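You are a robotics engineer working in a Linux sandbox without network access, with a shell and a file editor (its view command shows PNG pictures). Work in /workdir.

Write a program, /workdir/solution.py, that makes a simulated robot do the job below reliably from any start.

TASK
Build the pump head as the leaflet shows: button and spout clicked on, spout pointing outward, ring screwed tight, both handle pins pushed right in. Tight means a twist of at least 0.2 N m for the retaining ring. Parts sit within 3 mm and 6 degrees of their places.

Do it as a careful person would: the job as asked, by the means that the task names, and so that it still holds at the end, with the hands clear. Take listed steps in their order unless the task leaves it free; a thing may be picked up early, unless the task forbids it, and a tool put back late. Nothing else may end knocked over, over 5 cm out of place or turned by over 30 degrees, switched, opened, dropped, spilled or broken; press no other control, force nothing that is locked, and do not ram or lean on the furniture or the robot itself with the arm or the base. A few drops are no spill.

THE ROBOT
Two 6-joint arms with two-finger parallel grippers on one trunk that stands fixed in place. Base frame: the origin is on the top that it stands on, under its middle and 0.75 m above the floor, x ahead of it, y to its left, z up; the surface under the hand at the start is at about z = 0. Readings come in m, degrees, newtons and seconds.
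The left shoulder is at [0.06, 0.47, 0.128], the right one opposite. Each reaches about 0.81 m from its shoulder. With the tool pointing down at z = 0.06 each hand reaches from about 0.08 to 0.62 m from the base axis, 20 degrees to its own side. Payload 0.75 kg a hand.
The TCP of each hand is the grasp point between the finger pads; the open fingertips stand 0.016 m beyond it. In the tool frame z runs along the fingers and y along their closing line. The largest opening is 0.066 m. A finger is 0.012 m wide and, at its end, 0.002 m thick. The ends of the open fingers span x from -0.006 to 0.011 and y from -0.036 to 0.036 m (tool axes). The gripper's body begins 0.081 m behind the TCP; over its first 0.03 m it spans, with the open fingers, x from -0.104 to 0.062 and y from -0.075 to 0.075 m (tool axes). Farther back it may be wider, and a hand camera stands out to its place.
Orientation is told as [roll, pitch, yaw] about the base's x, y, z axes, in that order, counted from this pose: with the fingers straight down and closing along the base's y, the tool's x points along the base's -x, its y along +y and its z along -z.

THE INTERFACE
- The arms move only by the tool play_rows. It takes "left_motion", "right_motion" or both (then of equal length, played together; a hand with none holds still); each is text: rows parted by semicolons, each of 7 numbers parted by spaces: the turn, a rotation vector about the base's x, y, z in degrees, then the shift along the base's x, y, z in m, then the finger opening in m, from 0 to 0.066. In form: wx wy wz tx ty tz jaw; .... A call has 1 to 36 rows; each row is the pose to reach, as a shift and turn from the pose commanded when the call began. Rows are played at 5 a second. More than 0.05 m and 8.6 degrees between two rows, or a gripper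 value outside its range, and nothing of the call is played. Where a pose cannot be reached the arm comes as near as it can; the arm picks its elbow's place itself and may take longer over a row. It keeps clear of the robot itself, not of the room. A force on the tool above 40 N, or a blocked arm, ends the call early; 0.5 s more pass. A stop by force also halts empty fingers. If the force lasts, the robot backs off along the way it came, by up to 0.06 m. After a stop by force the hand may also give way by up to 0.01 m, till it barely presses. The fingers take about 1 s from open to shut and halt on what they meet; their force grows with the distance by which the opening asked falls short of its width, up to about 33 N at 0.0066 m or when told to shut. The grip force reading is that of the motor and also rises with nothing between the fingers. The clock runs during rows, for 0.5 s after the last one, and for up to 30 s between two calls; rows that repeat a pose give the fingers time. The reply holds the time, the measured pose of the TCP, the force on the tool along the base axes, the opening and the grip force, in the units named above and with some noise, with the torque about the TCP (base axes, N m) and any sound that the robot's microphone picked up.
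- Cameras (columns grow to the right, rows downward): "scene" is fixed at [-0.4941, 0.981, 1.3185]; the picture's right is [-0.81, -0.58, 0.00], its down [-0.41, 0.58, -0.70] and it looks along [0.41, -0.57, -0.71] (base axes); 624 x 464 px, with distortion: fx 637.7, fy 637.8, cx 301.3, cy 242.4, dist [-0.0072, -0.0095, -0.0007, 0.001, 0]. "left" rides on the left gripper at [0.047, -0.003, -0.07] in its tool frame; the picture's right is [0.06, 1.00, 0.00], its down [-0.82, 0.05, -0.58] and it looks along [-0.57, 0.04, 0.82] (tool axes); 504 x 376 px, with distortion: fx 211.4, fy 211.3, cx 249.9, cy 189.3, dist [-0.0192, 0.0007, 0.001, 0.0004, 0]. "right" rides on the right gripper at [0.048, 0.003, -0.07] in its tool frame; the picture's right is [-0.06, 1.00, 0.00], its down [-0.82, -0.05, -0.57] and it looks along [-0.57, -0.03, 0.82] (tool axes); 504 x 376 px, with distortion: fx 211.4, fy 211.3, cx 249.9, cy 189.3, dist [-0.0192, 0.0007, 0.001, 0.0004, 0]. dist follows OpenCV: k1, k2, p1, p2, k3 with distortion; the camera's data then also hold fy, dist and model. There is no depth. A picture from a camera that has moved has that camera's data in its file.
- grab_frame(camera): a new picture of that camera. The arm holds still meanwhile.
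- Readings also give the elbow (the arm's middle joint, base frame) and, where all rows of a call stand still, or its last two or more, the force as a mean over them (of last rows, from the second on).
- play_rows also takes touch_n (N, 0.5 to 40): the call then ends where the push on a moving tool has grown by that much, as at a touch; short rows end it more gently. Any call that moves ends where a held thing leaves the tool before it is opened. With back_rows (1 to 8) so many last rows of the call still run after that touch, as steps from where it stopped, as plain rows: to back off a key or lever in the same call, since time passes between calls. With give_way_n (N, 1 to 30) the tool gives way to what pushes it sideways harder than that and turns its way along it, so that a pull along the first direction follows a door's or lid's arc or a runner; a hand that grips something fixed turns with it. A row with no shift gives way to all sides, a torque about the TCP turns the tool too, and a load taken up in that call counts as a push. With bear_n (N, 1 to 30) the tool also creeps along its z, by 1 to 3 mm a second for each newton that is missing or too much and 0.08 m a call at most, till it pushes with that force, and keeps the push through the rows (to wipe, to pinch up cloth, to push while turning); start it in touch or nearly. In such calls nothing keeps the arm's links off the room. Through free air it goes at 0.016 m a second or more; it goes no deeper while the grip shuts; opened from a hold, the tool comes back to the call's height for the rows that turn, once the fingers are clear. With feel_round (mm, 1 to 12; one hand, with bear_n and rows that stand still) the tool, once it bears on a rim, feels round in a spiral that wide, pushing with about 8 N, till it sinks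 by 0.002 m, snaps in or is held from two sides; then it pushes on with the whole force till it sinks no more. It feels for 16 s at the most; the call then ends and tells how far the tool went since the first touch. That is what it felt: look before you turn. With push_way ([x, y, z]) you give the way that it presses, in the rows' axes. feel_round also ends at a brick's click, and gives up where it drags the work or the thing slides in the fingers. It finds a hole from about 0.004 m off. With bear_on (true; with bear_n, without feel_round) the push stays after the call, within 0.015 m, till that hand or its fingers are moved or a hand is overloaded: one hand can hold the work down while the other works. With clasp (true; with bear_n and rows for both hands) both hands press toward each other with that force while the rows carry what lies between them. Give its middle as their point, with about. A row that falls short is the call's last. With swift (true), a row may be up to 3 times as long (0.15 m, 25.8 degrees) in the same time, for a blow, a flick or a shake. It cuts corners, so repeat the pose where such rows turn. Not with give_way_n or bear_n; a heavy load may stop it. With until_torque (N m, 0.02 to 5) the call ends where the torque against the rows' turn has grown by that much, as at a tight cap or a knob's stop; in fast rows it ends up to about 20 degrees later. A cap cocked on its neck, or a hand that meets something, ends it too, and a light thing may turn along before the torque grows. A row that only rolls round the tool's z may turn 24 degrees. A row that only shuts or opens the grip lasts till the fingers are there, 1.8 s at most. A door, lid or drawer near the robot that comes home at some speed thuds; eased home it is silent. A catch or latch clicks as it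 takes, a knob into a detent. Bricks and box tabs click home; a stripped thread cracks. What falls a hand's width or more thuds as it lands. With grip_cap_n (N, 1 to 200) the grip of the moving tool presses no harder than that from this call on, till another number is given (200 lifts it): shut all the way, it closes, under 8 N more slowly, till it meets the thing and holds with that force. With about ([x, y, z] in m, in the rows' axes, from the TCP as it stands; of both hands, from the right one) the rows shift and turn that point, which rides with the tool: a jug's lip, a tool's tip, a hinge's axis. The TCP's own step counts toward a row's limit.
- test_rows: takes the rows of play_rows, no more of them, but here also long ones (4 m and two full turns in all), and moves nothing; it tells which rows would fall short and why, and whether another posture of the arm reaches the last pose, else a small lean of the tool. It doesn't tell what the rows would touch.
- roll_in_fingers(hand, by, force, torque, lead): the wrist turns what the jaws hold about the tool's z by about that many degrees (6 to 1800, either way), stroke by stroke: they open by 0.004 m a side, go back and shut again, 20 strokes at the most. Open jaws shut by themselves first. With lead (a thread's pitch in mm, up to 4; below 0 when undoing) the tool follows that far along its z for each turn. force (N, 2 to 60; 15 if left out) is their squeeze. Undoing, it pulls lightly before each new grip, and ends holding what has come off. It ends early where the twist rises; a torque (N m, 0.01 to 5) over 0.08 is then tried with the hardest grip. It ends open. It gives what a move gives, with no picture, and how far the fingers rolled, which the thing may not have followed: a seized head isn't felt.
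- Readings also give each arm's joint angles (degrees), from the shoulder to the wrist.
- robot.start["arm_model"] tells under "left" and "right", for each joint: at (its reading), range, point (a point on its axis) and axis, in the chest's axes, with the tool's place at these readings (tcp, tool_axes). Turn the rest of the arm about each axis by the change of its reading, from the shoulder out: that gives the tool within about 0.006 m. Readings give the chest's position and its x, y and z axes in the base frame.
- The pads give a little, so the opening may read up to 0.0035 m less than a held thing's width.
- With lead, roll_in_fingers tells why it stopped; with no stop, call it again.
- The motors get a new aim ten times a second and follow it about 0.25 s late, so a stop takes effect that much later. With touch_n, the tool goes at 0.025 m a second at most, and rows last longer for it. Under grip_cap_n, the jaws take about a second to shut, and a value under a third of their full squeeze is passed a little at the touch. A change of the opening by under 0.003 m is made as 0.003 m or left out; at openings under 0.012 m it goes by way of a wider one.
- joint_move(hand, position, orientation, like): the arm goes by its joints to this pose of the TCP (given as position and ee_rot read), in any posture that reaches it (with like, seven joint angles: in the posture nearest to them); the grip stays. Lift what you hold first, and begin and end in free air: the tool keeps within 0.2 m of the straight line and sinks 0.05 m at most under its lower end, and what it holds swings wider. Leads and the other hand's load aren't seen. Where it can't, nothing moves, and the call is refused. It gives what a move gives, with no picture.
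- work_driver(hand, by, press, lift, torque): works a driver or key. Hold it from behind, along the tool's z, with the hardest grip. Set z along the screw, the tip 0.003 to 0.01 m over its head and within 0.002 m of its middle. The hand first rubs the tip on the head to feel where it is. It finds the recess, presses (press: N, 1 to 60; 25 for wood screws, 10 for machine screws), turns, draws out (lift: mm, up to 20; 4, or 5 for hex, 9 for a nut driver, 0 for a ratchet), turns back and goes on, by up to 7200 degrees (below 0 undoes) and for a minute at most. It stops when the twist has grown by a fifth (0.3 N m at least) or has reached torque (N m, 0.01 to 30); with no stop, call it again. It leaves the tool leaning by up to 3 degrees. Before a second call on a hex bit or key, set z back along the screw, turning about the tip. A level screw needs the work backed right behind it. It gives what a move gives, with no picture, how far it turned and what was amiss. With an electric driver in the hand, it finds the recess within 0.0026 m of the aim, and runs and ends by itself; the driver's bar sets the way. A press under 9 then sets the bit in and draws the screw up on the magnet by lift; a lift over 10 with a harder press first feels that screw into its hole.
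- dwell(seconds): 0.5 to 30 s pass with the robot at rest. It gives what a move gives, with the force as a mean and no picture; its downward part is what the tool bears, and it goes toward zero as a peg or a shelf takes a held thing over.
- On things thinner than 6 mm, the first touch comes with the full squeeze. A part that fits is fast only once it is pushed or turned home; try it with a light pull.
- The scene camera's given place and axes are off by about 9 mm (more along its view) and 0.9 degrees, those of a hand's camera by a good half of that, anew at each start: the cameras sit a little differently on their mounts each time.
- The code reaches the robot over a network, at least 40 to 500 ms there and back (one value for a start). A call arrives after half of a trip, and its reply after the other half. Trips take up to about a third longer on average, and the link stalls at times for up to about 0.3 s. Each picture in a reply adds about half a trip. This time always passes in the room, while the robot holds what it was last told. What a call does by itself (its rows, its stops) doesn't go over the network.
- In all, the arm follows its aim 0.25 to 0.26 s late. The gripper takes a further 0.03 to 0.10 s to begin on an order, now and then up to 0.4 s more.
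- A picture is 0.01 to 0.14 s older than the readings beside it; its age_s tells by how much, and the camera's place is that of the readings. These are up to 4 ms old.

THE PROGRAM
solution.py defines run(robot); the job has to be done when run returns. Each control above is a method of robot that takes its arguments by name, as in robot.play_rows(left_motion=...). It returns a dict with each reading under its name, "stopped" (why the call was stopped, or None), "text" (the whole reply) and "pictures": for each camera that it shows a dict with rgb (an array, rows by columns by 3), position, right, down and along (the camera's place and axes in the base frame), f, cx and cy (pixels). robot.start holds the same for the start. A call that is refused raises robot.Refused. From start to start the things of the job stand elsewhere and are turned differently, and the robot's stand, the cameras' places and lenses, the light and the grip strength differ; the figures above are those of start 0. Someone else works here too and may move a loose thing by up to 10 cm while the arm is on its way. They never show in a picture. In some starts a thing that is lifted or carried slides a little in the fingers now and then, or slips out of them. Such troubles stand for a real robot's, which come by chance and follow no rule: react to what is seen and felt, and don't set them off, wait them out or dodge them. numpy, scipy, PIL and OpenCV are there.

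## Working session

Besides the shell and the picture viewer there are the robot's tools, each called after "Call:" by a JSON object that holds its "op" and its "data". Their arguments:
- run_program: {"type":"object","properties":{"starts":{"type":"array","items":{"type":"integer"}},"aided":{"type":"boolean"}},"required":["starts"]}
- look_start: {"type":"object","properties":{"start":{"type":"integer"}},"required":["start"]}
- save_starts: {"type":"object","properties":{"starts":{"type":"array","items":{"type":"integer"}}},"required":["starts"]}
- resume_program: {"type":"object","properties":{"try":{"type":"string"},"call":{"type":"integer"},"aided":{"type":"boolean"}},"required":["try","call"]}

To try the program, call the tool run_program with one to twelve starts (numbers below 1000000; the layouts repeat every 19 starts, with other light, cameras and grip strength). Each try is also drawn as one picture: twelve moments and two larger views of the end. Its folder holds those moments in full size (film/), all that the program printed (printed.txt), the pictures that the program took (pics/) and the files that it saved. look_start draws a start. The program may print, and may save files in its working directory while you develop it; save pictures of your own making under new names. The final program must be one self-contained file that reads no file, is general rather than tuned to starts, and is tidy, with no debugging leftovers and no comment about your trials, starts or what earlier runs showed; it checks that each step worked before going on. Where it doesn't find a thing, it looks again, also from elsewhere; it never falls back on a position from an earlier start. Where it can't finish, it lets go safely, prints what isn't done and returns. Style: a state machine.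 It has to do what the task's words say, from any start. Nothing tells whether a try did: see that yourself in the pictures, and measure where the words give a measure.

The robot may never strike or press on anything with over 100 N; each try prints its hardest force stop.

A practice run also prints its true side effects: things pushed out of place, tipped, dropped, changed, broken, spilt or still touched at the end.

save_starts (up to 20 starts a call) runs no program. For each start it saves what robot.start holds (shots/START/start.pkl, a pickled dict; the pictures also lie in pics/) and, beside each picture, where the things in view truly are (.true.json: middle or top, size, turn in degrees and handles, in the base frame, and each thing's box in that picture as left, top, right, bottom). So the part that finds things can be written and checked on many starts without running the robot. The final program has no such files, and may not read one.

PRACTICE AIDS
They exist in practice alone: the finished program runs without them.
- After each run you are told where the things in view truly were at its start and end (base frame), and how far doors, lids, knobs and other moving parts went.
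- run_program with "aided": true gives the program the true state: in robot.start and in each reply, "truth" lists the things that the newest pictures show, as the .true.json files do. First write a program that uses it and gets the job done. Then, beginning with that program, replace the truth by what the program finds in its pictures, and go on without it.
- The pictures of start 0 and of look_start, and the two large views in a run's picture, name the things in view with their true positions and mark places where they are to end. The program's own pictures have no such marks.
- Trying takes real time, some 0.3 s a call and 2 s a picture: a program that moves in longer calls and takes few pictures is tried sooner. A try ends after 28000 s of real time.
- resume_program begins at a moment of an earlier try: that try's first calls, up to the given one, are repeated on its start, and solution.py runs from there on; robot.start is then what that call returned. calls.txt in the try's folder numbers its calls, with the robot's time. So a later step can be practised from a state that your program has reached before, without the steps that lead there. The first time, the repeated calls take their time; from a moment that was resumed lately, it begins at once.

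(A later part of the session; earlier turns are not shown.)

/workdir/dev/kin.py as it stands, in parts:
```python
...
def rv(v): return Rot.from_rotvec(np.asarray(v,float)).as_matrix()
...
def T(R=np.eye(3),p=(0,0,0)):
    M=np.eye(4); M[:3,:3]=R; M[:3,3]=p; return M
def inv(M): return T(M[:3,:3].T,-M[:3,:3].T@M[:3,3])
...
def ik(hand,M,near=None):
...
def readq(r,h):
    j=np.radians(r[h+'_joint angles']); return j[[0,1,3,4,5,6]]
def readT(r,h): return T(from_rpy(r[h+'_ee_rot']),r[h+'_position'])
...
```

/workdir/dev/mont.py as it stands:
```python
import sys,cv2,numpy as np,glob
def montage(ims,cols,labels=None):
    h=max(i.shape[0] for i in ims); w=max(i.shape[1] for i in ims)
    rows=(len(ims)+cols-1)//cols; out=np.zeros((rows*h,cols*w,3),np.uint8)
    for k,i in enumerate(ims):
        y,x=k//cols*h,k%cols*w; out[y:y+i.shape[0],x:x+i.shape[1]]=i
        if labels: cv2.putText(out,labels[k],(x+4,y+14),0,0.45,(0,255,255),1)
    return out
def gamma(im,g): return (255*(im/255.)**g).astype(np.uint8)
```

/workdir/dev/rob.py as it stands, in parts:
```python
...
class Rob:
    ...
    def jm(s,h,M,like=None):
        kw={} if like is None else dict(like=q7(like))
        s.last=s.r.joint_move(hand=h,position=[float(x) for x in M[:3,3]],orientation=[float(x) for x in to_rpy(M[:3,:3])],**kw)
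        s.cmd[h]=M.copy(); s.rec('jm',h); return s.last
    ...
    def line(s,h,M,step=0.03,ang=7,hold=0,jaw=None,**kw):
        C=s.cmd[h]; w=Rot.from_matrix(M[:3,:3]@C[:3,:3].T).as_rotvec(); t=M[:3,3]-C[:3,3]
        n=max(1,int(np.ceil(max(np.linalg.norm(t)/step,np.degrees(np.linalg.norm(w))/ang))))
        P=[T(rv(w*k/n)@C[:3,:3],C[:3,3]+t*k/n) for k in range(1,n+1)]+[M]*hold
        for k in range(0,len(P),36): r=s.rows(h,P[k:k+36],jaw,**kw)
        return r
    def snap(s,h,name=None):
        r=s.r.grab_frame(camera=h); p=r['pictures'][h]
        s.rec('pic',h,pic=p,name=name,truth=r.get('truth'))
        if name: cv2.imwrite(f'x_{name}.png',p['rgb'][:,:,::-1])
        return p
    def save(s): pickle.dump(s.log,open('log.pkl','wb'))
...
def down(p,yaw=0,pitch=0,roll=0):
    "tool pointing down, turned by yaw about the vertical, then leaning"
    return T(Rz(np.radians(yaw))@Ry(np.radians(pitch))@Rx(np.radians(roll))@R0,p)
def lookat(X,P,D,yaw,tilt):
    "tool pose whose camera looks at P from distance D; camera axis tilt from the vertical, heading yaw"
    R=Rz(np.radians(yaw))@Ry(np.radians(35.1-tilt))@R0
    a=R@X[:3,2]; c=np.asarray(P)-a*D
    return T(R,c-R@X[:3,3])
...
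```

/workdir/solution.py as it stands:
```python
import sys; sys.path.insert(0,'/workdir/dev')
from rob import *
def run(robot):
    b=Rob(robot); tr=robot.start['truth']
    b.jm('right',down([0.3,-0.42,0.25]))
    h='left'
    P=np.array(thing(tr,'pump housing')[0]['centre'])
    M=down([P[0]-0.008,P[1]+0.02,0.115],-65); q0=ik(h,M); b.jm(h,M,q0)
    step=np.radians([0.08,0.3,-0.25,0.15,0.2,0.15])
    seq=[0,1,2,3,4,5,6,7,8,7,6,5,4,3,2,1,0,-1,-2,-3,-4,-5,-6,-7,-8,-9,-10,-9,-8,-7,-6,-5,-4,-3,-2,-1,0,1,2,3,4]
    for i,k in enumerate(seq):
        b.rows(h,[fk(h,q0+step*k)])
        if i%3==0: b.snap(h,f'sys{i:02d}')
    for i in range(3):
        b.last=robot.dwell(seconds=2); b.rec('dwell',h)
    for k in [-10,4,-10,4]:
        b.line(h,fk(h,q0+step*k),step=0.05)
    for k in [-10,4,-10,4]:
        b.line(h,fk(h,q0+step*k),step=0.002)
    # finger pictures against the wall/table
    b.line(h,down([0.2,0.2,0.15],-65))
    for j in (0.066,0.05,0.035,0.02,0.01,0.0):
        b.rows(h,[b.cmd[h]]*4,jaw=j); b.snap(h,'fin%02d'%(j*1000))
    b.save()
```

```bash
cd /workdir; ls -ld --time-style=full-iso runs/00[78]*/solution.py runs/00[78]*/log.pkl; python3 - <<'E'
import sys,glob; sys.path.insert(0,'/workdir/dev')
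from kin import *
np.set_printoptions(precision=2,suppress=True,linewidth=200)
L=pickle.load(open(glob.glob('/workdir/runs/*_start2/log.pkl')[-1] if 0 else sorted(glob.glob('/workdir/runs/*_start2/log.pkl'))[-1],'rb'))
q0=None
for e in L[1:]:
    if e['kind']=='pic': continue
    h=e['hand']; q=ik(h,readT(e['read'],h),readq(e['read'],h)); qc=ik(h,e['cmd'][h],q)
    if q0 is None: q0=qc
    print(e['kind'][:2],'cmd',np.degrees(qc-q0),'q',np.degrees(q-q0),'err',np.degrees(q-qc),e['read'][h+'_contact_force'],e['read'][h+'_gripper_width'])
E
```

```text
-rw-r--r-- 1 agent agent 11607846 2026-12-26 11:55:50.736637917 +0000 runs/007_start2/log.pkl
-rw-r--r-- 1 agent agent     1010 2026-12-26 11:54:58.734626771 +0000 runs/007_start2/solution.py
-rw-r--r-- 1 agent agent 11607846 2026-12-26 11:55:51.816637950 +0000 runs/007_start21/log.pkl
-rw-r--r-- 1 agent agent     1010 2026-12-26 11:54:58.089467890 +0000 runs/007_start21/solution.py
jm cmd [0. 0. 0. 0. 0. 0.] q [-0.3   0.91 -0.02  0.19  0.11 -0.04] err [-0.3   0.91 -0.02  0.19  0.11 -0.04] [3.4, -5.2, 2.6] 0.066
ro cmd [0. 0. 0. 0. 0. 0.] q [-0.28  0.91  0.06  0.19  0.03 -0.12] err [-0.28  0.91  0.06  0.19  0.03 -0.12] [2.5, -4.1, 3.4] 0.066
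ro cmd [ 0.08  0.3  -0.25  0.15  0.2   0.15] q [-0.2   1.02  0.04  0.19  0.04 -0.04] err [-0.28  0.72  0.29  0.04 -0.16 -0.19] [3.5, -4.8, 3.1] 0.066
ro cmd [ 0.16  0.6  -0.5   0.3   0.4   0.3 ] q [0.02 0.97 0.14 0.19 0.29 0.08] err [-0.14  0.37  0.64 -0.11 -0.11 -0.22] [-2.1, 7.2, -1.1] 0.066
ro cmd [ 0.24  0.9  -0.75  0.45  0.6   0.45] q [0.16 0.99 0.11 0.19 0.3  0.22] err [-0.08  0.09  0.86 -0.26 -0.3  -0.23] [-1.7, 4.9, 0.0] 0.066
ro cmd [ 0.32  1.2  -1.    0.6   0.8   0.6 ] q [ 0.17  1.46 -0.18  0.71  0.63  0.43] err [-0.15  0.26  0.82  0.11 -0.17 -0.17] [-4.6, 10.7, -2.2] 0.066
ro cmd [ 0.4   1.5  -1.25  0.75  1.    0.75] q [ 0.22  1.57 -0.26  0.72  0.69  0.68] err [-0.18  0.07  0.99 -0.03 -0.31 -0.07] [-3.4, 8.3, -1.9] 0.066
ro cmd [ 0.48  1.8  -1.5   0.9   1.2   0.9 ] q [ 0.34  1.94 -0.59  0.82  0.95  0.68] err [-0.14  0.14  0.91 -0.08 -0.25 -0.22] [-4.6, 10.0, -2.3] 0.066
ro cmd [ 0.56  2.1  -1.75  1.05  1.4   1.05] q [ 0.39  2.34 -0.86  0.83  1.22  0.73] err [-0.17  0.24  0.89 -0.22 -0.18 -0.32] [-4.3, 11.1, -2.3] 0.066
ro cmd [ 0.64  2.4  -2.    1.2   1.6   1.2 ] q [ 0.56  2.45 -1.02  0.83  1.27  0.91] err [-0.08  0.05  0.98 -0.37 -0.33 -0.29] [-3.5, 7.5, 0.1] 0.066
ro cmd [ 0.56  2.1  -1.75  1.05  1.4   1.05] q [ 0.56  2.55 -1.16  0.83  1.31  0.91] err [ 0.    0.45  0.59 -0.22 -0.09 -0.14] [-4.6, 8.9, -1.8] 0.066
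ro cmd [ 0.48  1.8  -1.5   0.9   1.2   0.9 ] q [ 0.56  2.58 -1.27  0.83  1.58  0.91] err [ 0.08  0.78  0.23 -0.07  0.38  0.01] [-4.5, 10.0, -2.2] 0.066
ro cmd [ 0.4   1.5  -1.25  0.75  1.    0.75] q [ 0.54  2.55 -1.2   0.83  1.25  0.89] err [0.14 1.05 0.05 0.08 0.25 0.14] [2.2, -4.3, 1.9] 0.066
ro cmd [ 0.32  1.2  -1.    0.6   0.8   0.6 ] q [ 0.45  2.55 -1.13  0.83  0.98  0.79] err [ 0.13  1.35 -0.13  0.23  0.18  0.19] [3.4, -6.4, 2.5] 0.066
ro cmd [ 0.24  0.9  -0.75  0.45  0.6   0.45] q [ 0.32  2.51 -0.97  0.72  0.96  0.68] err [ 0.08  1.61 -0.22  0.27  0.36  0.23] [3.2, -7.0, 2.4] 0.066
ro cmd [ 0.16  0.6  -0.5   0.3   0.4   0.3 ] q [ 0.33  2.48 -0.75  0.2   0.67  0.59] err [ 0.17  1.88 -0.25 -0.1   0.27  0.29] [2.2, -7.9, 1.5] 0.066
ro cmd [ 0.08  0.3  -0.25  0.15  0.2   0.15] q [ 0.27  2.5  -0.33  0.2   0.42  0.53] err [ 0.19  2.2  -0.08  0.05  0.22  0.38] [4.4, -11.3, 0.1] 0.066
ro cmd [0. 0. 0. 0. 0. 0.] q [ 0.16  2.49 -0.09 -0.02  0.2   0.17] err [ 0.16  2.49 -0.09 -0.02  0.2   0.17] [6.6, -13.0, 0.8] 0.066
ro cmd [-0.08 -0.3   0.25 -0.15 -0.2  -0.15] q [-0.02  2.52 -0.18 -0.03  0.26 -0.02] err [ 0.06  2.82 -0.43  0.12  0.46  0.13] [3.9, -10.0, -1.3] 0.066
ro cmd [-0.16 -0.6   0.5  -0.3  -0.4  -0.3 ] q [-0.04  1.99  0.44 -0.23 -0.34 -0.09] err [ 0.12  2.59 -0.06  0.07  0.06  0.21] [4.7, -11.6, -0.6] 0.066
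ro cmd [-0.24 -0.9   0.75 -0.45 -0.6  -0.45] q [-0.18  1.87  0.51 -0.23 -0.38 -0.13] err [ 0.06  2.77 -0.24  0.22  0.22  0.32] [3.8, -9.2, -2.2] 0.066
ro cmd [-0.32 -1.2   1.   -0.6  -0.8  -0.6 ] q [-0.29  1.73  0.57 -0.46 -0.41 -0.69] err [ 0.03  2.93 -0.43  0.14  0.39 -0.09] [4.2, -8.9, -1.9] 0.066
ro cmd [-0.4  -1.5   1.25 -0.75 -1.   -0.75] q [-0.3   1.13  1.   -0.55 -0.75 -0.68] err [ 0.1   2.63 -0.25  0.2   0.25  0.07] [5.0, -11.8, 0.7] 0.066
ro cmd [-0.48 -1.8   1.5  -0.9  -1.2  -0.9 ] q [-0.41  1.11  0.96 -0.55 -0.68 -0.69] err [ 0.07  2.91 -0.54  0.35  0.52  0.21] [4.2, -8.9, -0.7] 0.066
ro cmd [-0.56 -2.1   1.75 -1.05 -1.4  -1.05] q [-0.47  0.37  1.72 -0.75 -1.31 -1.1 ] err [ 0.09  2.47 -0.03  0.3   0.09 -0.05] [4.9, -10.8, 0.9] 0.066
ro cmd [-0.64 -2.4   2.   -1.2  -1.6  -1.2 ] q [-0.53  0.28  1.82 -1.06 -1.33 -1.19] err [ 0.11  2.68 -0.18  0.14  0.27  0.01] [4.4, -9.9, -0.8] 0.066
ro cmd [-0.72 -2.7   2.25 -1.35 -1.8  -1.35] q [-0.6  -0.28  2.24 -1.25 -1.7  -1.11] err [ 0.12  2.42 -0.01  0.1   0.1   0.24] [5.3, -12.1, -0.1] 0.066
ro cmd [-0.8 -3.   2.5 -1.5 -2.  -1.5] q [-0.73 -0.39  2.4  -1.24 -1.85 -1.23] err [ 0.07  2.61 -0.1   0.26  0.15  0.27] [4.7, -9.7, -1.0] 0.066
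ro cmd [-0.72 -2.7   2.25 -1.35 -1.8  -1.35] q [-0.73 -0.45  2.51 -1.24 -1.9  -1.23] err [-0.01  2.25  0.26  0.11 -0.1   0.12] [5.4, -12.2, 0.1] 0.066
ro cmd [-0.64 -2.4   2.   -1.2  -1.6  -1.2 ] q [-0.72 -0.53  2.62 -1.26 -1.54 -1.23] err [-0.08  1.87  0.62 -0.06  0.06 -0.03] [-1.2, 3.0, -3.5] 0.066
ro cmd [-0.56 -2.1   1.75 -1.05 -1.4  -1.05] q [-0.64 -0.57  2.62 -1.25 -1.6  -1.15] err [-0.08  1.53  0.87 -0.2  -0.2  -0.1 ] [-0.2, 2.9, -2.4] 0.066
ro cmd [-0.48 -1.8   1.5  -0.9  -1.2  -0.9 ] q [-0.62 -0.48  2.08 -0.84 -1.13 -1.13] err [-0.14  1.32  0.58  0.06  0.07 -0.23] [-3.4, 4.5, -3.4] 0.066
ro cmd [-0.4  -1.5   1.25 -0.75 -1.   -0.75] q [-0.63 -0.49  2.06 -0.73 -1.2  -1.17] err [-0.23  1.01  0.81  0.02 -0.2  -0.42] [0.6, 0.2, 0.1] 0.066
ro cmd [-0.32 -1.2   1.   -0.6  -0.8  -0.6 ] q [-0.62 -0.53  1.85 -0.42 -1.13 -0.83] err [-0.3   0.67  0.85  0.18 -0.33 -0.23] [-3.6, 8.1, -2.2] 0.066
ro cmd [-0.24 -0.9   0.75 -0.45 -0.6  -0.45] q [-0.48 -0.53  1.79 -0.42 -1.07 -0.69] err [-0.24  0.37  1.04  0.03 -0.47 -0.24] [-2.5, 6.5, -1.3] 0.066
ro cmd [-0.16 -0.6   0.5  -0.3  -0.4  -0.3 ] q [-0.36 -0.51  1.64 -0.31 -0.94 -0.59] err [-0.2   0.09  1.14 -0.01 -0.54 -0.29] [-3.7, 7.8, -1.6] 0.066
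ro cmd [-0.08 -0.3   0.25 -0.15 -0.2  -0.15] q [-0.26 -0.17  1.29 -0.22 -0.52 -0.61] err [-0.18  0.13  1.04 -0.07 -0.32 -0.46] [-4.1, 10.8, -2.8] 0.066
ro cmd [0. 0. 0. 0. 0. 0.] q [-0.19  0.24  0.85 -0.22 -0.09 -0.15] err [-0.19  0.24  0.85 -0.22 -0.09 -0.15] [-3.7, 10.1, -2.4] 0.066
ro cmd [ 0.08  0.3  -0.25  0.15  0.2   0.15] q [ 0.05  0.33  0.75 -0.22 -0.08  0.09] err [-0.03  0.03  1.   -0.37 -0.28 -0.06] [-3.3, 7.9, -0.7] 0.066
ro cmd [ 0.16  0.6  -0.5   0.3   0.4   0.3 ] q [0.07 0.79 0.41 0.29 0.31 0.11] err [-0.09  0.19  0.91 -0.01 -0.09 -0.19] [-5.0, 9.9, -2.5] 0.066
ro cmd [ 0.24  0.9  -0.75  0.45  0.6   0.45] q [0.1  0.96 0.2  0.29 0.44 0.14] err [-0.14  0.06  0.95 -0.16 -0.16 -0.31] [-4.1, 8.2, -1.1] 0.066
ro cmd [ 0.32  1.2  -1.    0.6   0.8   0.6 ] q [ 0.14  1.41 -0.12  0.31  0.71  0.58] err [-0.18  0.21  0.88 -0.29 -0.09 -0.02] [-4.8, 10.5, -1.9] 0.066
dw cmd [ 0.32  1.2  -1.    0.6   0.8   0.6 ] q [ 0.13  1.49 -0.3   0.51  0.71  0.53] err [-0.19  0.29  0.7  -0.09 -0.09 -0.07] [-2.5, 5.3, -1.1] 0.066
dw cmd [ 0.32  1.2  -1.    0.6   0.8   0.6 ] q [ 0.14  1.54 -0.4   0.51  0.76  0.55] err [-0.18  0.34  0.6  -0.09 -0.04 -0.05] [-2.4, 5.4, 0.1] 0.066
dw cmd [ 0.32  1.2  -1.    0.6   0.8   0.6 ] q [ 0.16  1.61 -0.45  0.51  0.74  0.56] err [-0.16  0.41  0.55 -0.09 -0.06 -0.04] [-1.9, 4.0, -0.9] 0.066
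ro cmd [-0.8 -3.   2.5 -1.5 -2.  -1.5] q [-0.57 -0.3   1.96 -1.45 -1.32 -1.34] err [ 0.23  2.7  -0.54  0.05  0.68  0.16] [5.2, -11.5, 1.5] 0.066
ro cmd [ 0.32  1.2  -1.    0.6   0.8   0.6 ] q [0.1  1.17 0.12 0.3  0.41 0.34] err [-0.22 -0.03  1.12 -0.3  -0.39 -0.26] [-5.1, 10.0, -2.1] 0.066
ro cmd [-0.8 -3.   2.5 -1.5 -2.  -1.5] q [-0.81 -0.35  2.12 -1.25 -1.51 -1.32] err [-0.01  2.65 -0.38  0.25  0.49  0.18] [5.9, -11.1, 1.0] 0.066
ro cmd [ 0.32  1.2  -1.    0.6   0.8   0.6 ] q [ 0.17  1.17 -0.14  0.4   0.88  0.2 ] err [-0.15 -0.03  0.86 -0.2   0.08 -0.4 ] [-4.3, 9.6, -2.4] 0.066
ro cmd [-0.8 -3.   2.5 -1.5 -2.  -1.5] q [-0.67 -0.52  2.59 -1.34 -2.01 -1.25] err [ 0.13  2.48  0.09  0.16 -0.01  0.25] [5.1, -12.2, 0.5] 0.066
ro cmd [ 0.32  1.2  -1.    0.6   0.8   0.6 ] q [0.1  1.34 0.06 0.51 0.4  0.4 ] err [-0.22  0.14  1.06 -0.09 -0.4  -0.2 ] [-4.5, 10.0, -2.5] 0.066
ro cmd [-0.8 -3.   2.5 -1.5 -2.  -1.5] q [-0.66 -0.57  2.57 -1.35 -1.84 -1.14] err [0.14 2.43 0.07 0.15 0.16 0.36] [4.4, -11.2, -0.2] 0.066
ro cmd [ 0.32  1.2  -1.    0.6   0.8   0.6 ] q [0.13 1.22 0.22 0.5  0.27 0.23] err [-0.19  0.02  1.22 -0.1  -0.53 -0.37] [-3.8, 9.6, -2.0] 0.066
ro cmd [ -1.77 -32.56  36.82  -0.    -4.26  -1.77] q [ -1.34 -31.04  36.58  -0.04  -4.15  -1.03] err [ 0.42  1.52 -0.24 -0.04  0.12  0.74] [2.7, -8.3, 1.7] 0.066
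ro cmd [ -1.77 -32.56  36.82  -0.    -4.26  -1.77] q [ -1.37 -31.24  36.84  -0.04  -4.2   -1.06] err [ 0.4   1.32  0.02 -0.04  0.06  0.71] [3.4, -7.1, 0.0] 0.066
ro cmd [ -1.77 -32.56  36.82  -0.    -4.26  -1.77] q [ -1.41 -31.47  36.93  -0.05  -4.16  -1.49] err [ 0.36  1.08  0.11 -0.05  0.1   0.27] [2.9, -5.9, 1.0] 0.05
ro cmd [ -1.77 -32.56  36.82  -0.    -4.26  -1.77] q [ -1.41 -31.49  37.    -0.05  -4.1   -1.5 ] err [ 0.35  1.06  0.18 -0.05  0.16  0.27] [3.1, -7.2, 0.3] 0.035
ro cmd [ -1.77 -32.56  36.82  -0.    -4.26  -1.77] q [ -1.46 -31.54  37.08  -0.06  -4.15  -1.55] err [ 0.3   1.02  0.27 -0.06  0.12  0.22] [3.3, -6.0, 0.7] 0.02
ro cmd [ -1.77 -32.56  36.82  -0.    -4.26  -1.77] q [ -1.42 -31.57  37.12  -0.16  -4.15  -1.47] err [ 0.35  0.98  0.3  -0.16  0.11  0.3 ] [3.0, -5.8, -0.6] 0.01
ro cmd [ -1.77 -32.56  36.82  -0.    -4.26  -1.77] q [ -1.42 -31.63  37.18  -0.16  -4.16  -1.48] err [ 0.34  0.92  0.37 -0.16  0.11  0.29] [2.7, -5.4, -0.1] 0.0
```

```bash
cd /workdir; python3 - <<'E'
import sys; sys.path.insert(0,'/workdir/dev')
from mont import *
fs=sorted(glob.glob('/workdir/runs/007_start2/x_fin*.png'))[::-1]
fs=[fs[0],fs[2],fs[4],fs[5]]
cv2.imwrite('/workdir/v/a.png',montage([gamma(cv2.resize(cv2.imread(f),None,fx=1.6,fy=1.6,interpolation=cv2.INTER_CUBIC),0.5) for f in fs],2,[f[-9:] for f in fs]))
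E
cat > solution.py <<'E'
import sys; sys.path.insert(0,'/workdir/dev')
from rob import *
def run(robot):
    b=Rob(robot)
    b.jm('left',down([0.25,0.2,0.25],-60)); b.jm('right',down([0.25,-0.3,0.2],60))
    P=np.array([0.25,0.02,0.15])
    b.jm('left',down(P,-90))
    k=0
    for D,dz,tilt in ((0.17,0.035,90),(0.26,0.09,90)):
      b.jm('right',lookat(b.X['right'],P+[0,0,dz],D,90,tilt))
      for yaw,jaw in ((-90,0.066),(-45,0.066),(0,0.066),(0,0.0),(45,0.0),(90,0.0),(90,0.066)):
        if D<0.2 and yaw<-50: pass
        try:
            b.line('left',down(P,yaw),jaw=jaw,hold=4)
        except robot.Refused as e: print(e)
        b.snap('right','g%02d'%k); k+=1
    b.save()
E
```

```text
(no output)
```

View /workdir/v/a.png

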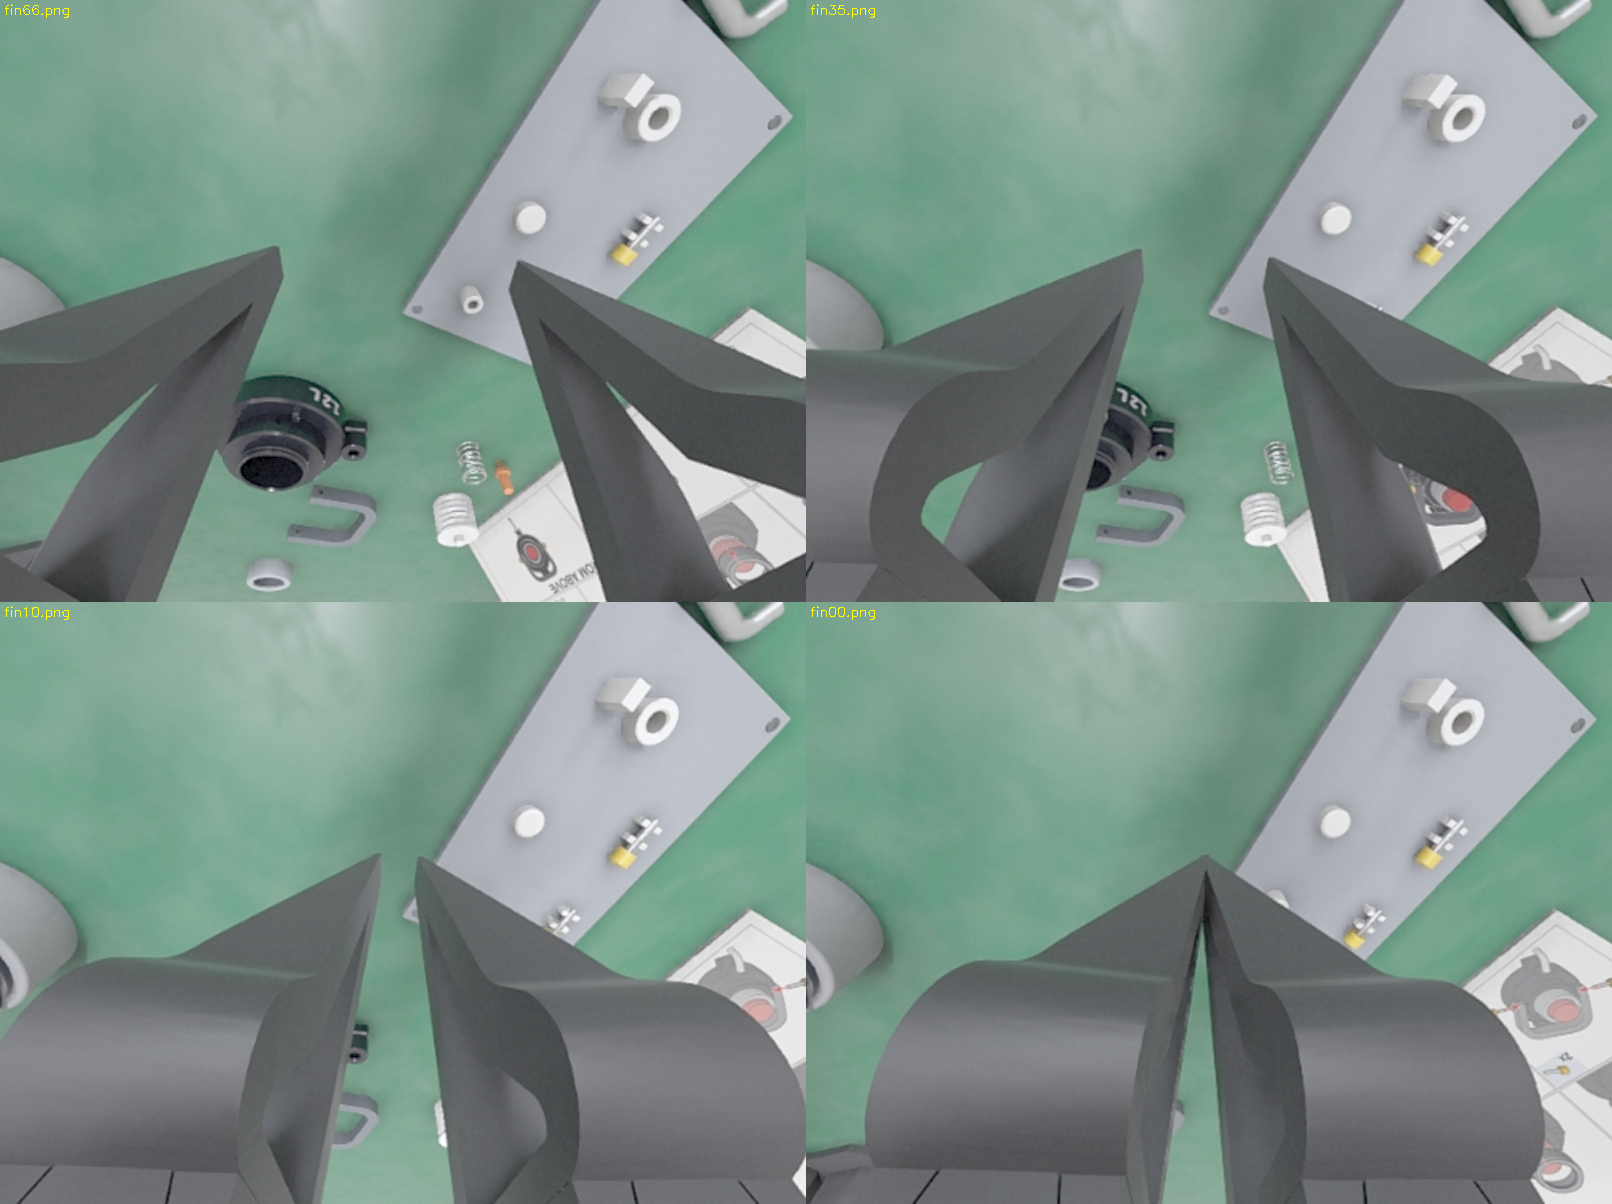

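Call:
{"op": "run_program", "data": {"starts": [2], "aided": true}}

```text
start 2: the program ran to its end; ended at 50 s after 33 calls; force stops 0; side effects: none; picture: runs/008_start2/film.png
truly, at the start (base frame, m): pump housing middle [0.272, 0.025, 0.027], turned 107.0 degrees; air valve middle [0.453, -0.009, 0.017], turned 157.0 degrees; pump spring middle [0.405, -0.001, 0.017], turned -123.0 degrees; pump bellows middle [0.451, -0.103, 0.023], turned -85.0 degrees; carrying handle middle [0.326, -0.176, 0.008], turned -87.0 degrees; handle pin middle [0.366, 0.246, 0.016], turned 93.0 degrees; handle pin middle [0.366, 0.171, 0.016], turned 93.0 degrees; pump button middle [0.125, -0.08, 0.009], turned 162.0 degrees; retaining ring middle [0.301, -0.355, 0.01], turned 133.0 degrees; pouring spout middle [0.316, 0.365, 0.007], turned -5.0 degrees; leaflet middle [0.611, 0.04, 0.133], turned -90.0 degrees
truly, at the end (base frame, m): pump housing middle [0.272, 0.025, 0.027], turned 107.0 degrees; air valve middle [0.453, -0.009, 0.017], turned 157.0 degrees; pump spring middle [0.405, -0.001, 0.017], turned -123.0 degrees; pump bellows middle [0.451, -0.103, 0.023], turned -85.0 degrees; carrying handle middle [0.326, -0.176, 0.008], turned -87.0 degrees; handle pin middle [0.366, 0.246, 0.016], turned 93.0 degrees; handle pin middle [0.366, 0.171, 0.016], turned 93.0 degrees; pump button middle [0.125, -0.08, 0.009], turned 162.0 degrees; retaining ring middle [0.301, -0.355, 0.01], turned 133.0 degrees; pouring spout middle [0.316, 0.365, 0.007], turned -5.0 degrees; leaflet middle [0.611, 0.04, 0.133], turned -90.0 degrees
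```

```bash
cd /workdir; python3 - <<'E'
import sys; sys.path.insert(0,'/workdir/dev')
from mont import *
fs=sorted(glob.glob('/workdir/runs/008_start2/x_g*.png'))
fs=[fs[i] for i in (0,2,3,7,8,9)]
cv2.imwrite('/workdir/v/a.png',montage([gamma(cv2.resize(cv2.imread(f)[20:376,100:400][::-1,::-1],None,fx=1.6,fy=1.6,interpolation=cv2.INTER_CUBIC),0.6) for f in fs],3,[f[-9:] for f in fs]))
E
```

```text
(no output)
```

View /workdir/v/a.png

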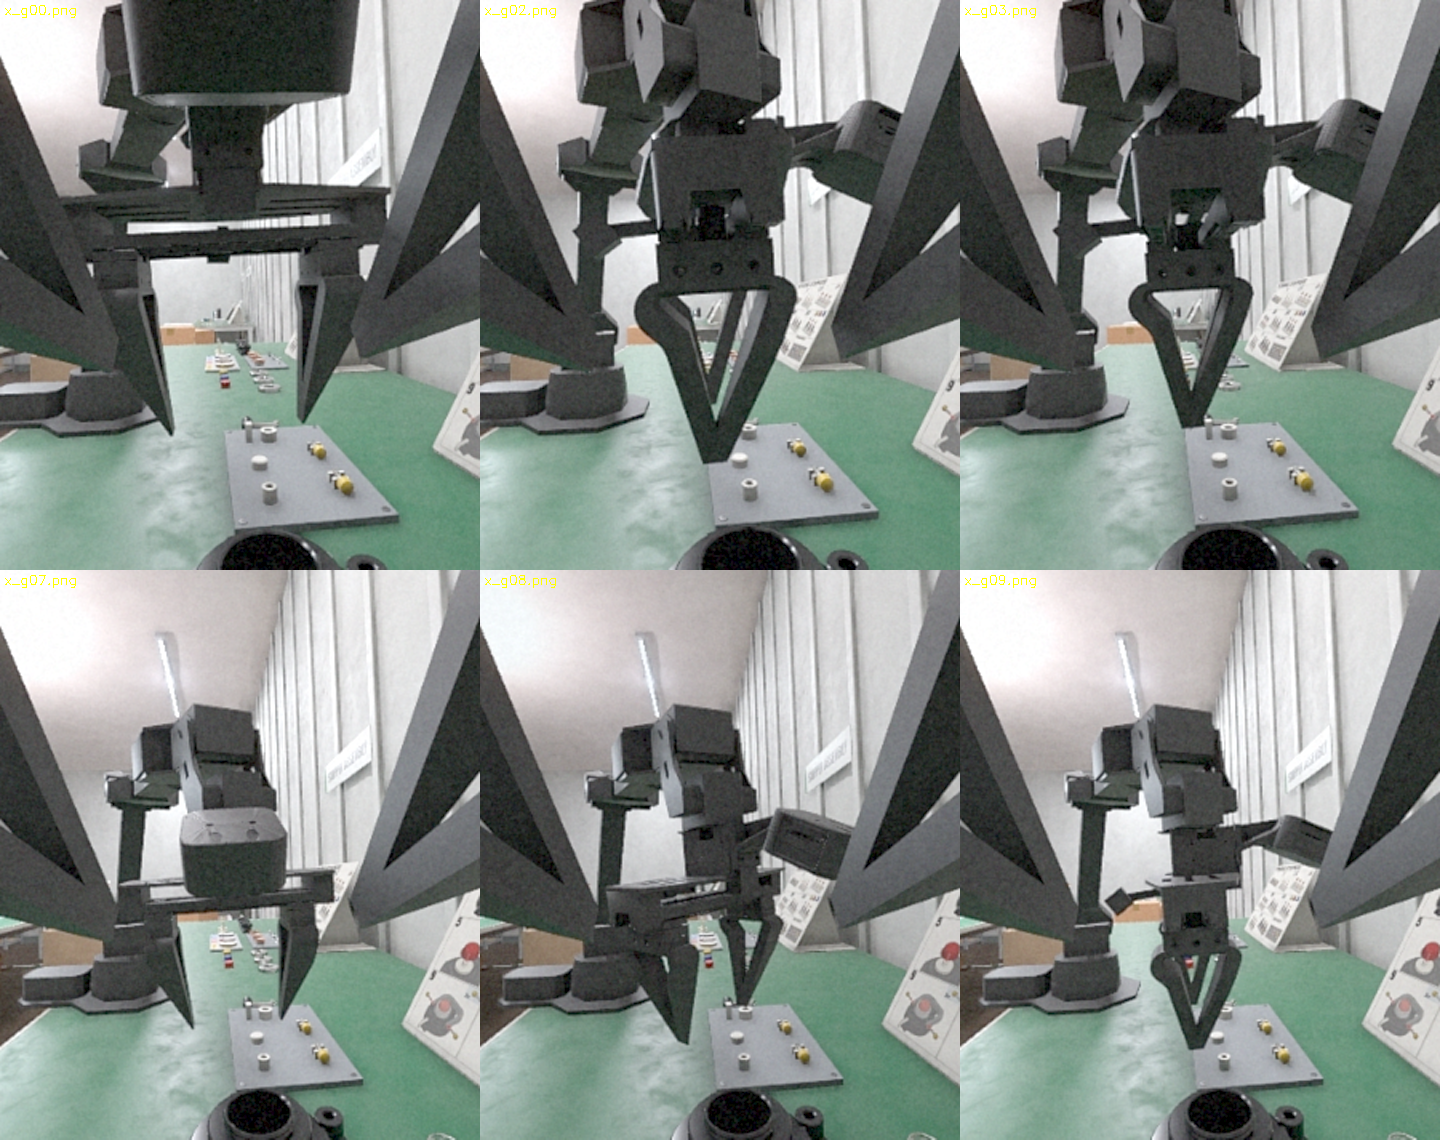

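```bash
cd /workdir; cat > dev/vis.py <<'E'
import numpy as np, cv2
from scipy.spatial import ConvexHull
from scipy.spatial.transform import Rotation as Rot
from kin import T, inv, rv, Rx, Ry, Rz
MM=0.001
def unit(v): return v/np.maximum(np.linalg.norm(v,axis=-1,keepdims=True),1e-12)
def apply(M,P): return np.asarray(P)@M[:3,:3].T+M[:3,3]
def nudge(M,d): return T(rv(d[3:])@M[:3,:3],M[:3,3]+d[:3])
def gap(A,B):
    "shift and turn (rotation vector) that take pose B to pose A"
    return np.r_[A[:3,3]-B[:3,3],Rot.from_matrix(A[:3,:3]@B[:3,:3].T).as_rotvec()]

def skin(rings,caps=True):
    rings=np.asarray(rings,float); m,n=rings.shape[:2]
    i,j=np.meshgrid(np.arange(m-1),np.arange(n),indexing='ij')
    a=(i*n+j).ravel(); b=(i*n+(j+1)%n).ravel()
    F=[np.c_[a,b,b+n],np.c_[a,b+n,a+n]]
    k=np.arange(1,n-1)
    F+=[np.c_[k*0,k+1,k],np.c_[k*0,k,k+1]+(m-1)*n]
    return rings.reshape(-1,3),np.vstack(F)
def circle(r,n):
    a=np.arange(n)*2*np.pi/n; r=r*(1+(np.pi/n)**2/3)
    return np.c_[r*np.cos(a),r*np.sin(a),0*a]
def lathe(profile,n=32,at=(0,0,0),R=np.eye(3)):
    V,F=skin([circle(r,n)+[0,0,z] for r,z in profile]); return V@R.T+at,F
def ring(profile,n=32):
    V,F=skin([circle(r,n)+[0,0,z] for r,z in list(profile)+[profile[0]]])
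    return V[:-n],F[:-2*(n-2)]%(len(V)-n)
def box(x0,x1,y0,y1,z0,z1):
    return skin([[(x0,y0,z),(x1,y0,z),(x1,y1,z),(x0,y1,z)] for z in (z0,z1)])
def sweep(path,section,side):
    "section (u,v) carried along a flat path; v lies along side, the normal of the path's plane"
    path=np.asarray(path,float); d=unit(np.diff(path,axis=0)); t=unit(np.vstack([d[:1],d[:-1]+d[1:],d[-1:]]))
    u=np.cross(side,t); u/=np.sum(t*np.vstack([d,d[-1:]]),1)[:,None]
    return skin([p+np.outer(section[:,0],a)+np.outer(section[:,1],side) for p,a in zip(path,u)])

class Shape:
    def __init__(s,*pieces):
        off=np.cumsum([0]+[len(V) for V,F in pieces])
        s.V=np.vstack([V for V,F in pieces])*MM; s.F=np.vstack([F+o for (V,F),o in zip(pieces,off)])
        a,b,c=s.V[s.F].transpose(1,0,2); s.N=unit(np.cross(b-a,c-a))
        E=np.stack([s.F,np.roll(s.F,-1,1)],2).reshape(-1,2); face=np.repeat(np.arange(len(s.F)),3)
        o=np.lexsort((E[:,0]<E[:,1],E.max(1),E.min(1))); E=E[o][1::2]; f=face[o].reshape(-1,2)[:,::-1]
        n1,n2=s.N[f[:,0]],s.N[f[:,1]]; cos=np.sum(n1*n2,1); keep=cos<0.9999
        convex=np.sum(np.cross(n1,n2)*(s.V[E[:,1]]-s.V[E[:,0]]),1)>0
        s.E,s.f,s.convex,s.sharp=E[keep],f[keep],convex[keep],cos[keep]<0.5

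class View:
    def __init__(s,pic):
        s.rgb=pic['rgb']; s.f=np.array([pic['f'],pic.get('fy',pic['f'])]); s.c=np.array([pic['cx'],pic['cy']]); s.dist=np.array(pic.get('dist',np.zeros(5)),float)
        u,_,v=np.linalg.svd(np.array([pic['right'],pic['down'],pic['along']]).T); s.read=T(u@v,pic['position'])
        s.h,s.w=s.rgb.shape[:2]
        g=np.sqrt(cv2.GaussianBlur(s.rgb.astype(np.float32),(0,0),0.7)+4)
        s.gx=cv2.Sobel(g,-1,1,0,scale=0.125); s.gy=cv2.Sobel(g,-1,0,1,scale=0.125)
        s.noise=float(np.median(np.sqrt((s.gx**2).sum(2))))
    def project(s,P):
        x=P[...,:2]/np.maximum(P[...,2:],1e-4); r2=np.minimum((x*x).sum(-1,keepdims=True),4); k1,k2,p1,p2,k3=s.dist
        d=x*(1+r2*(k1+r2*(k2+r2*k3)))+r2*[p2,p1]+2*x*(x@[p2,p1])[...,None]
        return d*s.f+s.c
    def rays(s,uv):
        uv=np.asarray(uv,float); x=(uv-s.c)/s.f; one=np.ones(x.shape[:-1]+(1,))
        for _ in range(6): x=x+(uv-s.project(np.concatenate([x,one],-1)))/s.f
        return np.concatenate([x,one],-1)
    def slope(s,uv,n):
        "strength of an edge across direction n at the image points uv"
        m=uv.astype(np.float32); gx=cv2.remap(s.gx,m,None,cv2.INTER_LINEAR); gy=cv2.remap(s.gy,m,None,cv2.INTER_LINEAR)
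        nx,ny=n[:,0,None,None],n[:,1,None,None]
        return np.sqrt(((gx*nx+gy*ny)**2).sum(2)),np.sqrt(((gx*ny-gy*nx)**2).sum(2))

def hidden(P,tris,slack=0.0012):
    "which of the camera-frame points lie behind one of the camera-frame triangles"
    a,b,c=tris.transpose(1,0,2); n=np.cross(b-a,c-a); d=np.sum(n*a,1); k=d<0
    a,b,c,n,d=a[k],b[k],c[k],n[k],d[k]
    Q=(P-slack*unit(P)).astype(np.float32); f=lambda M:Q@M.T.astype(np.float32)
    return ((f(np.cross(a,b))<=0)&(f(np.cross(b,c))<=0)&(f(np.cross(c,a))<=0)&(f(n)<d)).any(1)

def outline(view,shape,M,others=(),spacing=2.5):
    "visible edge points of a shape at pose M in the camera's frame: edge number, place along it, whether on a contour"
    V=apply(M,shape.V); eye=inv(M)[:3,3]
    front=np.sum(shape.N*(eye-shape.V[shape.F[:,0]]),1)>0; fr=front[shape.f]
    contour=(fr[:,0]!=fr[:,1])&shape.convex
    e=np.flatnonzero((contour|(fr.all(1)&shape.sharp))&(V[shape.E,2].max(1)>0.02))
    A,B=V[shape.E[e,0]],V[shape.E[e,1]]
    length=np.minimum(np.linalg.norm(view.project(A)-view.project(B),axis=1),500)/spacing
    cum=np.r_[0,np.cumsum(length)]; at=np.arange(0.5,cum[-1]); k=np.searchsorted(cum,at)-1
    t=(at-cum[k])/length[k]; P=A[k]+t[:,None]*(B-A)[k]; uv=view.project(P)
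    ok=(P[:,2]>0.015)&(uv>3).all(1)&(uv<[view.w-4,view.h-4]).all(1)
    k,t,P=k[ok],t[ok],P[ok]
    ok=~hidden(P,np.vstack([V[shape.F]]+list(others)))
    return e[k[ok]],t[ok],contour[e[k[ok]]]
def points(shape,e,t):
    A,B=shape.V[shape.E[e,0]],shape.V[shape.E[e,1]]; return A+t[:,None]*(B-A),unit(B-A)
def normals(view,P,D):
    uv=view.project(P); d=unit(view.project(P+1e-4*D)-uv); return uv,np.c_[d[:,1],-d[:,0]]
def peaks(view,uv,n,reach):
    k=np.arange(-reach-1,reach+1.01,0.5)
    s,side=view.slope(uv[:,None]+k[None,:,None]*n[:,None],n)
    s=cv2.GaussianBlur(s,(3,1),0); a,b,c=s[:,:-2],s[:,1:-1],s[:,2:]
    off=k[1:-1]+0.25*(a-c)/np.minimum(a-2*b+c,-1e-6)
    q=np.maximum(b-0.7*side[:,1:-1]-1.5*view.noise,0)*((b>=a)&(b>c))
    return np.where(q>0,off,0),q/(q+0.15+2*view.noise)
def draw(view,items,z=2,g=0.5,others=()):
    im=cv2.resize((255*(view.rgb[:,:,::-1]/255.)**g).astype(np.uint8),None,fx=z,fy=z,interpolation=cv2.INTER_CUBIC)
    tr=[apply(M,s.V)[s.F] for s,M in items]
    for i,(s,M) in enumerate(items):
        e,t,c=outline(view,s,M,tr[:i]+tr[i+1:]+list(others),2.5)
        uv=(view.project(apply(M,points(s,e,t)[0]))+0.5)*z-0.5
        for p,cc in zip(uv,c): cv2.circle(im,(int(round(p[0]*8)),int(round(p[1]*8))),6,(0,0,255) if cc else (0,255,255),-1,cv2.LINE_AA,3)
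    return im
E
cat > dev/fing0.py <<'E'
import sys; sys.path.insert(0,'/workdir/dev')
from rob import *; from vis import *
np.set_printoptions(precision=1,suppress=True,linewidth=200)
L=pickle.load(open('/workdir/runs/007_start2/log.pkl','rb'))
e=[e for e in L if e.get('name')=='fin66'][0]; v=View(e['pic']); X=inv(readT(e['read'],'left'))@v.read
# (x,y) in the 1.6x montage: left66,right66,left35,right35
pts={'tipnear':[(278,247),(519,261),(1141-806,250),(1269-806,258)],
 'tipfar':[(283,275),(510,289),(1143-806,278),(1263-806,286)],
 'apex':[(253,304),(540,318),(1123-806,305),(1283-806,313)],
 'kink':[(95,360),(690,385),(1018-806,368),(1385-806,383)],
 'holekink':[(93,437),(687,459),(1018-806,450),(1385-806,458)]}
for n,p in pts.items():
    r=v.rays((np.array(p)+0.5)/1.6-0.5)@X[:3,:3].T
    A=[];b=[]
    for d,sg,w in zip(r,(-1,1,-1,1),(0.066,0.066,0.035,0.035)):
        d=unit(d); Pm=np.eye(3)-np.outer(d,d)
        A.append(Pm@np.array([[1,0,0,0],[0,sg,0,1],[0,0,1,0]])); b.append(Pm@(X[:3,3]-[0,sg*w/2,0]))
    x,res,_,_=np.linalg.lstsq(np.vstack(A),np.hstack(b),rcond=None); print(n,x*1000,np.sqrt(res)*1000)
E
python3 dev/fing0.py
```

```text
tipnear [ 4.6 -0.  13.2 -0.2] [0.4]
tipfar [-4.4 -0.2 13.1 -0.3] [0.7]
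apex [-1.9  1.9 -3.9 -0.2] [0.5]
kink [ 13.3   6.8 -39.   -0.7] [0.4]
holekink [  5.2   6.6 -45.1  -0.3] [0.7]
```

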